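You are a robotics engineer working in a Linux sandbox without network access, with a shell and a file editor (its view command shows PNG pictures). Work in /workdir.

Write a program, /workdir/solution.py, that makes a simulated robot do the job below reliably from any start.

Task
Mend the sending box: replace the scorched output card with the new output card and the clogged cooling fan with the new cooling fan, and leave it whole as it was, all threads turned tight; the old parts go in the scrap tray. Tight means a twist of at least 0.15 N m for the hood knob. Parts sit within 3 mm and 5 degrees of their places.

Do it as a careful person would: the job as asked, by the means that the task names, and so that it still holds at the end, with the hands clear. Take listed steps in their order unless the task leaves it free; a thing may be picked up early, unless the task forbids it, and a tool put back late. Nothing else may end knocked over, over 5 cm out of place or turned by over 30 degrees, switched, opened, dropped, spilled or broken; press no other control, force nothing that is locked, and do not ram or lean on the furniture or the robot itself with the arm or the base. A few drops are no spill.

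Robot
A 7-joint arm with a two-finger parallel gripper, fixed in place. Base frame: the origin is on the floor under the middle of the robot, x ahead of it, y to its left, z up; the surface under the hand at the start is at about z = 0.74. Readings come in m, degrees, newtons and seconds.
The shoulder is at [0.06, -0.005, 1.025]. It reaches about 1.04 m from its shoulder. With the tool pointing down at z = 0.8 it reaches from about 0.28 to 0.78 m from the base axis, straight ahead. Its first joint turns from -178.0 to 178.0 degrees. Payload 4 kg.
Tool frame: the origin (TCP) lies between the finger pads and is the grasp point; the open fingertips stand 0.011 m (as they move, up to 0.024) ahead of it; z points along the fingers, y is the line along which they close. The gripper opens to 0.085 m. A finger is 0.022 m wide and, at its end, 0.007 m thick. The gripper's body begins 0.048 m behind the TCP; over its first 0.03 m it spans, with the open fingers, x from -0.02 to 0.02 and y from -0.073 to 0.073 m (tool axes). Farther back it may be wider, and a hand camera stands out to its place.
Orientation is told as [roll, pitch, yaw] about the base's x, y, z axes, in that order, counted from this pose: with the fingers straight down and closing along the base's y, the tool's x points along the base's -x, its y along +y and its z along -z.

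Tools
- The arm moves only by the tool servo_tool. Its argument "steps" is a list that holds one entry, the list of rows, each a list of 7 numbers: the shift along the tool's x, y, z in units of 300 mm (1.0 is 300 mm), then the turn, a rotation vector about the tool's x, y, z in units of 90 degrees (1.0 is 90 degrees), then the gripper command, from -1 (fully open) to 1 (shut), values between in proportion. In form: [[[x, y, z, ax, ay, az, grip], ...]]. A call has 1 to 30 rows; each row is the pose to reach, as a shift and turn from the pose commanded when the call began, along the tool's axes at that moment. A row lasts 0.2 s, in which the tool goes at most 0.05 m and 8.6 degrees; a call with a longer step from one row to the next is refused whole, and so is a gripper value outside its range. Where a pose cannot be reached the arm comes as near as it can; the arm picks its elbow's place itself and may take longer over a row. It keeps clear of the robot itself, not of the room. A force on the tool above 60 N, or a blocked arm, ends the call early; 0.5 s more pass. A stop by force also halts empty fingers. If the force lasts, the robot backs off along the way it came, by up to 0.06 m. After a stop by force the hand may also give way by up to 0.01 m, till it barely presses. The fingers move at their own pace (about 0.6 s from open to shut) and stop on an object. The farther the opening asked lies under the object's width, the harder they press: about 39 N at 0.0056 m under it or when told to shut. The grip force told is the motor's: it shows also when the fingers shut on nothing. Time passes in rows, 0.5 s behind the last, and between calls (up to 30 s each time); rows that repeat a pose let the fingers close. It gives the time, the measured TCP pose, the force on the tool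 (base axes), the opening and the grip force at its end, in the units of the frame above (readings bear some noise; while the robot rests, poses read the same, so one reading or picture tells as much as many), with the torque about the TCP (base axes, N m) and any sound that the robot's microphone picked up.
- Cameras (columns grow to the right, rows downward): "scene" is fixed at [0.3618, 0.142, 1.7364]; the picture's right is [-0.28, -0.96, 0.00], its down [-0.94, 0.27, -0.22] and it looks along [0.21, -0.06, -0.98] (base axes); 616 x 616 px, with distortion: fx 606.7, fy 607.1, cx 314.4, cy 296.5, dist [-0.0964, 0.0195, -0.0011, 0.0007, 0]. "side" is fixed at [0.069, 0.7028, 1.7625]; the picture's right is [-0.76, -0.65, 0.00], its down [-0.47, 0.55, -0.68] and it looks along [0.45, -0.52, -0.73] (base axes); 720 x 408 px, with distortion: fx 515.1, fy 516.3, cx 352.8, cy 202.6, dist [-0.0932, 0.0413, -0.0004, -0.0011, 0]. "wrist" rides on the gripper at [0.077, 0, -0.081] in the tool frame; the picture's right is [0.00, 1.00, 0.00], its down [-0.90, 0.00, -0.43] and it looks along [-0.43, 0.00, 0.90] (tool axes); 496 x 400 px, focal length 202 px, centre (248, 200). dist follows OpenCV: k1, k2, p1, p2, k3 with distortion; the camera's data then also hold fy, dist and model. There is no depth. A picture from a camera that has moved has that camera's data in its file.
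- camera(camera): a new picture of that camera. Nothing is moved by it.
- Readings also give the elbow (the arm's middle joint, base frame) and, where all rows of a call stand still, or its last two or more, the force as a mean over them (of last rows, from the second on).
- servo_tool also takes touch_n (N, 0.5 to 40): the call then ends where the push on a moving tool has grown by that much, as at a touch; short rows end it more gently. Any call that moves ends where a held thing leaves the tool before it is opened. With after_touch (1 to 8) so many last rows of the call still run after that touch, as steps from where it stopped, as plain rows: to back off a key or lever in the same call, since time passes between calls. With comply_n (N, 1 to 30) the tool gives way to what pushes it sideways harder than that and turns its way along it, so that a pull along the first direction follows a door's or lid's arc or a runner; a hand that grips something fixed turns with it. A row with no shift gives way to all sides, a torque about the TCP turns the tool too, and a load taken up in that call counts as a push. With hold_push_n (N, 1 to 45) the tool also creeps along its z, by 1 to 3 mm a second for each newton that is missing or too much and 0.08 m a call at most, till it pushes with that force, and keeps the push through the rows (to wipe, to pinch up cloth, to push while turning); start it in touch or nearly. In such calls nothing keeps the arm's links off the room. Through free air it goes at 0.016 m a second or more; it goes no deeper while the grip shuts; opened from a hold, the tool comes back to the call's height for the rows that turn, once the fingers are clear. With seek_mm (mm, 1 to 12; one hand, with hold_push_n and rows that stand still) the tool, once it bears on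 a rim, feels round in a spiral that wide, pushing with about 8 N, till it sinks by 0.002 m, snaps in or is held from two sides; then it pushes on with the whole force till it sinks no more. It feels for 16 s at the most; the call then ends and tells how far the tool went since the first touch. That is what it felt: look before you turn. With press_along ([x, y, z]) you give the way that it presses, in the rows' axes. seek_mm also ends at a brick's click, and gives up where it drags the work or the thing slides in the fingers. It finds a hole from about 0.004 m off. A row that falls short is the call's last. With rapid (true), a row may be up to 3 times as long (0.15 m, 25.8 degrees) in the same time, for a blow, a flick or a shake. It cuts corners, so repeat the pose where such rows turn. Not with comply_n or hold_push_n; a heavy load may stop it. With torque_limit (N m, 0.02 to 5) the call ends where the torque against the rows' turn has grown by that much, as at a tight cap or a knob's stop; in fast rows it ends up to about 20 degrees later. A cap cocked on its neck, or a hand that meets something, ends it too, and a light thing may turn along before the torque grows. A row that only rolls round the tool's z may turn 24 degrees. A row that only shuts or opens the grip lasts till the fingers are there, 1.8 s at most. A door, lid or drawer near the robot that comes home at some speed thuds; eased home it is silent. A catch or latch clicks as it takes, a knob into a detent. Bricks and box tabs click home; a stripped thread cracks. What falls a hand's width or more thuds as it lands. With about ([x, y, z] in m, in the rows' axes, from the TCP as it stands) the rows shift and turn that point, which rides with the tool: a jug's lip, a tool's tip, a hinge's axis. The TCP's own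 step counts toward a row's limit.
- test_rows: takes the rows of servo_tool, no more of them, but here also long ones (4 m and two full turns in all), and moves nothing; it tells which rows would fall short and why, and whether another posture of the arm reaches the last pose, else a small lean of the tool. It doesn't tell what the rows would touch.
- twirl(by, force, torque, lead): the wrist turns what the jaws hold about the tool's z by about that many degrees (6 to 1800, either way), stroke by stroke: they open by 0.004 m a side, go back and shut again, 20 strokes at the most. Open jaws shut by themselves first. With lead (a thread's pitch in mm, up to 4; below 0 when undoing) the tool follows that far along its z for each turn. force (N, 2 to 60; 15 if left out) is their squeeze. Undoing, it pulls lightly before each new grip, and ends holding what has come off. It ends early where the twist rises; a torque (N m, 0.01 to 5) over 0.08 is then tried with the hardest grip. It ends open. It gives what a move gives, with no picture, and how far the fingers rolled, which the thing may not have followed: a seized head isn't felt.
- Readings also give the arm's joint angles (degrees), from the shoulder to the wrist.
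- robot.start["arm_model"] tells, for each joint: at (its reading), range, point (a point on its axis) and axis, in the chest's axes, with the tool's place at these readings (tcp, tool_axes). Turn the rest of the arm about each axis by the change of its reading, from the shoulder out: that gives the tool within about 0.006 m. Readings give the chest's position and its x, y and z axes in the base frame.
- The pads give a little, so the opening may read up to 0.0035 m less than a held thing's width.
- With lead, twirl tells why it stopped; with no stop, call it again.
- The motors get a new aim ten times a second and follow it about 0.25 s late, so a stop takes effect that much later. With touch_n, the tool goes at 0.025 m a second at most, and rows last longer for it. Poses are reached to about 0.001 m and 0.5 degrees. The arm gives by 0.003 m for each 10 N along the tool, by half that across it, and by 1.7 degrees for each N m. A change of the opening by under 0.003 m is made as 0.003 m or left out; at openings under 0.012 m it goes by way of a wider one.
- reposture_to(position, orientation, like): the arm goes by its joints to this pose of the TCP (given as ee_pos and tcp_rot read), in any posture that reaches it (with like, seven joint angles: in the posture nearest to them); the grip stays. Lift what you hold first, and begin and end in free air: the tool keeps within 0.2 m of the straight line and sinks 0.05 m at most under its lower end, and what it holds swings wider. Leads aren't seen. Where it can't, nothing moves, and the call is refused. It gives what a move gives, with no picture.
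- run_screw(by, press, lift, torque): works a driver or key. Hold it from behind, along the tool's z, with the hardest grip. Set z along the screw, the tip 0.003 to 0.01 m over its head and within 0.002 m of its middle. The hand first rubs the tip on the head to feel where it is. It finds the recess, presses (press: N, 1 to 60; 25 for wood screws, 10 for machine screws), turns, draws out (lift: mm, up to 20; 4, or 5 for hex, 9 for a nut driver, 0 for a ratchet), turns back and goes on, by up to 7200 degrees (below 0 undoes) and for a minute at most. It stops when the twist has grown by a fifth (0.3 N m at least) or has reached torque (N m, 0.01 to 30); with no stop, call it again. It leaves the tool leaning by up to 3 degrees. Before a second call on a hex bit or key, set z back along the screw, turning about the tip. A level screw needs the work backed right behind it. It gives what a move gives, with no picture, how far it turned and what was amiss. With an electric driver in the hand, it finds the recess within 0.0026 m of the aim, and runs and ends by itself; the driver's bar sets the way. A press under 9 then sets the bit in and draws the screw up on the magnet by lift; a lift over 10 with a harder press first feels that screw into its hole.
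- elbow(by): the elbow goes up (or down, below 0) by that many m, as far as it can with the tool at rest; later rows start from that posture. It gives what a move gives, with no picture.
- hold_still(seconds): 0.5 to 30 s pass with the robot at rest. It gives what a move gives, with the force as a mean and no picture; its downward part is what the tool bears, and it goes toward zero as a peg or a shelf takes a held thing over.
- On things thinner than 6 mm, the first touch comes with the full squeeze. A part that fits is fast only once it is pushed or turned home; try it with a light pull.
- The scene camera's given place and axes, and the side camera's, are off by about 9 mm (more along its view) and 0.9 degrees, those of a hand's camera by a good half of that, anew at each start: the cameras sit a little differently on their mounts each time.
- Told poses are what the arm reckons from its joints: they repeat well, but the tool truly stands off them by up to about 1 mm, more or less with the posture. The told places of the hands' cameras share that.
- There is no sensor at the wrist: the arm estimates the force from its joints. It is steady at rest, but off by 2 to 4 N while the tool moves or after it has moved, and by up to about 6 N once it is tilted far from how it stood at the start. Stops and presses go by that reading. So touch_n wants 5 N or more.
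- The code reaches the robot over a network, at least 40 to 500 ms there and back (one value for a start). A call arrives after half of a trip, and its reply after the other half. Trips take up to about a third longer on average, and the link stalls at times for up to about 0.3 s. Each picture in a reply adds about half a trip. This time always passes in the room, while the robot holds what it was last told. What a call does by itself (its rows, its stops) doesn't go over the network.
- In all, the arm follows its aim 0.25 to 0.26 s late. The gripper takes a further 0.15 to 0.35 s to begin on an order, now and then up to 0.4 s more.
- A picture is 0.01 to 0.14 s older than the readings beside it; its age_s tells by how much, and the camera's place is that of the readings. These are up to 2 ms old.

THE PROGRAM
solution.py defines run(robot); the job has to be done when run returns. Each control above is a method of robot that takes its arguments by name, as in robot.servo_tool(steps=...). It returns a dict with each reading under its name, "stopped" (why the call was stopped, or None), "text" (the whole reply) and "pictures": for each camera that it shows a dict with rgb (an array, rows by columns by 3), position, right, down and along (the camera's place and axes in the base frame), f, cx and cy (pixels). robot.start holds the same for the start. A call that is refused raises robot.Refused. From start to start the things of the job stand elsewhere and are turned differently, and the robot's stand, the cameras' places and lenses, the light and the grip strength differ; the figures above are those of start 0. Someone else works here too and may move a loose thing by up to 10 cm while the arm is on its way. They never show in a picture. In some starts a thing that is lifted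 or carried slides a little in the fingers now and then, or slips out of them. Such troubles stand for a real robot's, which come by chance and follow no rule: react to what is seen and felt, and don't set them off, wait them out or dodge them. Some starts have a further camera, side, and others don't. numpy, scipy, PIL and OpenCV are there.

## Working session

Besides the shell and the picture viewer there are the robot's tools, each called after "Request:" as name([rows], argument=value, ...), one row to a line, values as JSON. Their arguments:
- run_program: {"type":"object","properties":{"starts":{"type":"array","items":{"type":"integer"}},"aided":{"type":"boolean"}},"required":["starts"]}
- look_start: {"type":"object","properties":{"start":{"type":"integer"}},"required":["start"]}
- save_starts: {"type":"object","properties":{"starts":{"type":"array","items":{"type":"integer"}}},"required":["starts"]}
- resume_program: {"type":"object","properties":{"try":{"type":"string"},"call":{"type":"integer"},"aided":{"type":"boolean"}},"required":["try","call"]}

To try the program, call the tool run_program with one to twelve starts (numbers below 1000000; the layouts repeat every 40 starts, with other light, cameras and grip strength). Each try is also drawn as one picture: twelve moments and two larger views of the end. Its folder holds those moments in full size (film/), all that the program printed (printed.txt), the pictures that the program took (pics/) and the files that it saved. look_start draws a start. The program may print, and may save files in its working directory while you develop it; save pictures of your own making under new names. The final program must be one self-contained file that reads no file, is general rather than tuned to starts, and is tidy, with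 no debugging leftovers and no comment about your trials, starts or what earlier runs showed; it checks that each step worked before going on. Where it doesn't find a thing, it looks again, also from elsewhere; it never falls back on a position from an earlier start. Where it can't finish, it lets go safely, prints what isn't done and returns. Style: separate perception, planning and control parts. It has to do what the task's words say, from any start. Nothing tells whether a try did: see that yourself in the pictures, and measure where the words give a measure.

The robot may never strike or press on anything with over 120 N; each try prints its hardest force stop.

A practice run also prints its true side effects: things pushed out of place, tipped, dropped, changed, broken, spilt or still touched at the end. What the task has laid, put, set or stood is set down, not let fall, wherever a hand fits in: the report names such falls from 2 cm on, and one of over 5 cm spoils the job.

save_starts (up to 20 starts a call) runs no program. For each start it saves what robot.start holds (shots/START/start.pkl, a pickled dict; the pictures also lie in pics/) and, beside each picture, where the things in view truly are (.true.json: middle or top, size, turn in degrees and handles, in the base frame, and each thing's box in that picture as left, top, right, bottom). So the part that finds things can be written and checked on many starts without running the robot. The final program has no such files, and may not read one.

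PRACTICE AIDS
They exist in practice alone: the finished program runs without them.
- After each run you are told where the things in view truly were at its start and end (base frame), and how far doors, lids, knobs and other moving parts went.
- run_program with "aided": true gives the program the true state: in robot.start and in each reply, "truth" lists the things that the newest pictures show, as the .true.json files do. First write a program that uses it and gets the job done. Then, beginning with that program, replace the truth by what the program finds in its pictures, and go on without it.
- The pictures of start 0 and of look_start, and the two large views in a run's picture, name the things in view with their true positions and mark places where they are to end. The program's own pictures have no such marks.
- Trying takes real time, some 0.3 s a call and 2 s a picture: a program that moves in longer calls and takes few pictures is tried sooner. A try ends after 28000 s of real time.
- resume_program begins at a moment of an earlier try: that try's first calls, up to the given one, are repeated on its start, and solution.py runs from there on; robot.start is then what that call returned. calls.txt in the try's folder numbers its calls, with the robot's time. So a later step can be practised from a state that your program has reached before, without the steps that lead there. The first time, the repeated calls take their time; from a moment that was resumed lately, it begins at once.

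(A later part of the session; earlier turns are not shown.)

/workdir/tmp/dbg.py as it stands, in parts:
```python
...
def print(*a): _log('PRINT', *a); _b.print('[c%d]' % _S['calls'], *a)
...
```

View /workdir/runs/049_start143/film.png

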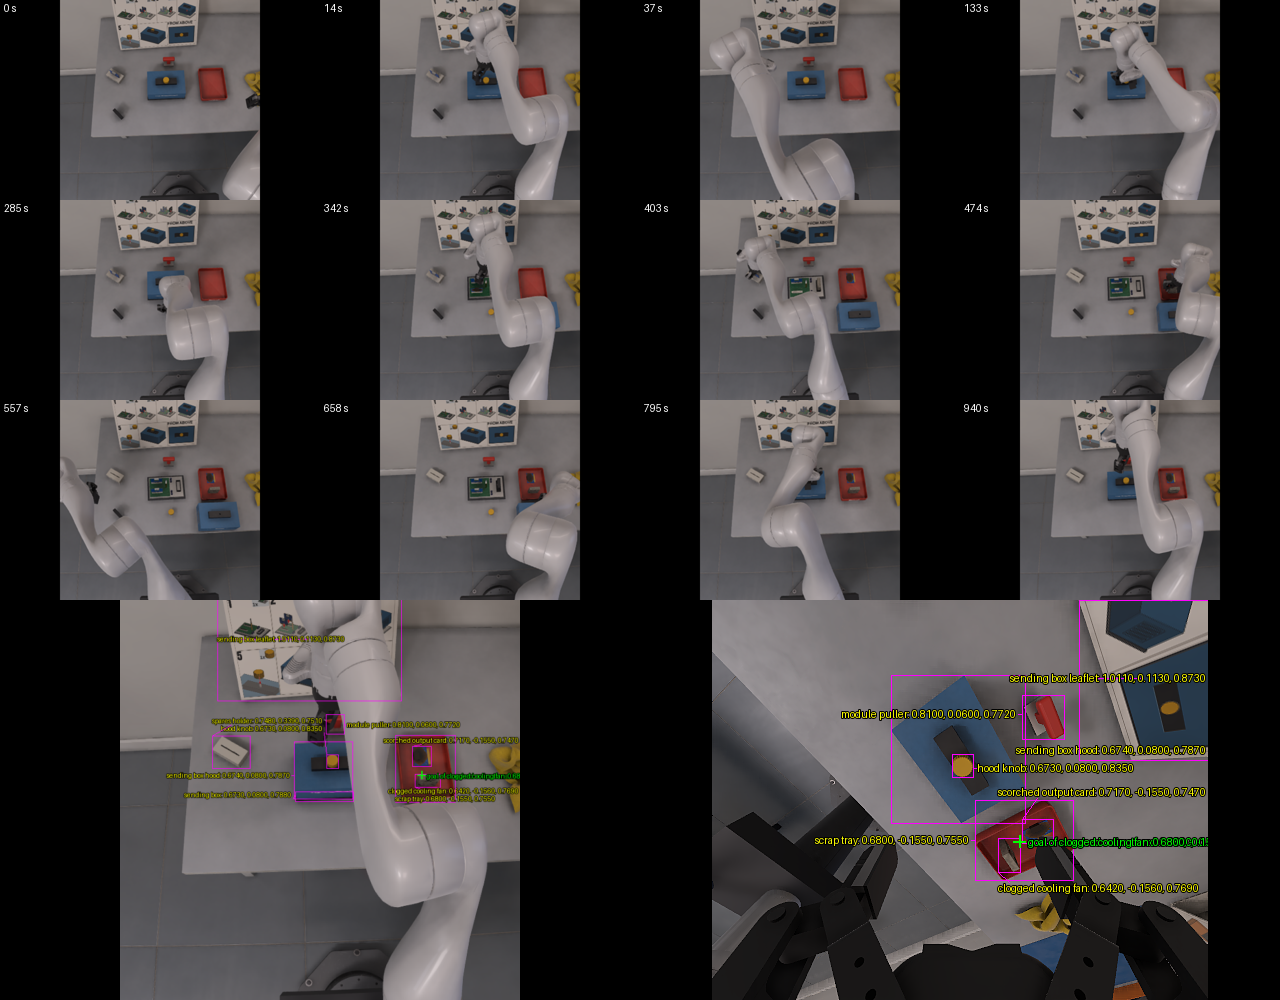

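```bash
cd /workdir && cat > solution.py <<'E'
def run(robot):
    reply = robot.camera(camera="wrist")
    for thing in reply.get("truth") or []:
        if "fan" in thing["name"] or "card" in thing["name"]:
            print({k: thing.get(k) for k in ("name", "centre", "yaw", "tilt")})
E
```

```text
(no output)
```

Request:
resume_program(try="049_start143", call=184, aided=true)

```text
start 143: the program ran to its end; ended at 637 s after 1 calls; force stops 0; side effects: none; picture: runs/050_start143/film.png
truly, at the start (base frame, m): cooling fan middle [0.539, 0.315, 0.765], turned -47.0 degrees; sending box hood middle [0.675, 0.08, 0.787], turned -90.0 degrees; output card middle [0.748, 0.34, 0.766], turned -124.0 degrees; hood knob middle [0.675, 0.08, 0.835], turned -90.0 degrees; scrap tray top [0.68, -0.155, 0.744], turned -90.0 degrees; scrap tray middle [0.68, -0.155, 0.755], turned -90.0 degrees; cloth middle [0.662, -0.421, 0.762], its own corners [[0.555, -0.374, 0.745], [0.605, -0.445, 0.741], [0.706, -0.507, 0.741], [0.667, -0.361, 0.742]], 23% lying open
truly, at the end (base frame, m): cooling fan middle [0.673, 0.018, 0.78], turned -90.0 degrees; sending box hood middle [0.507, -0.155, 0.78], turned 90.0 degrees; output card middle [0.699, 0.126, 0.779], turned -90.0 degrees; output card middle [0.647, 0.126, 0.779], turned -90.0 degrees; hood knob middle [0.544, 0.06, 0.748], turned -105.0 degrees; scorched output card middle [0.717, -0.155, 0.747], turned 180.0 degrees; clogged cooling fan middle [0.642, -0.156, 0.769], turned 180.0 degrees; scrap tray top [0.68, -0.155, 0.744], turned -90.0 degrees; sending box middle [0.673, 0.08, 0.788], turned -90.0 degrees; module puller middle [0.81, 0.06, 0.772], turned 180.0 degrees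; scrap tray middle [0.68, -0.155, 0.755], turned -90.0 degrees; spares holder middle [0.748, 0.339, 0.751], turned -123.0 degrees; sending box leaflet middle [1.011, 0.113, 0.873], turned -88.0 degrees
{'name': 'cooling fan', 'centre': [0.673, 0.018, 0.78], 'yaw': -90.0, 'tilt': 0}
{'name': 'output card', 'centre': [0.699, 0.126, 0.779], 'yaw': -90.0, 'tilt': 0}
{'name': 'output card', 'centre': [0.647, 0.126, 0.779], 'yaw': -90.0, 'tilt': 0}
{'name': 'clogged cooling fan', 'centre': [0.642, -0.156, 0.769], 'yaw': 180.0, 'tilt': 0}
```

```bash
cd /workdir && cp solution.py tmp/probe.py && cp good2.py solution.py && cmp solution.py runs/049_start143/solution.py && echo restored
```

```text
restored
```

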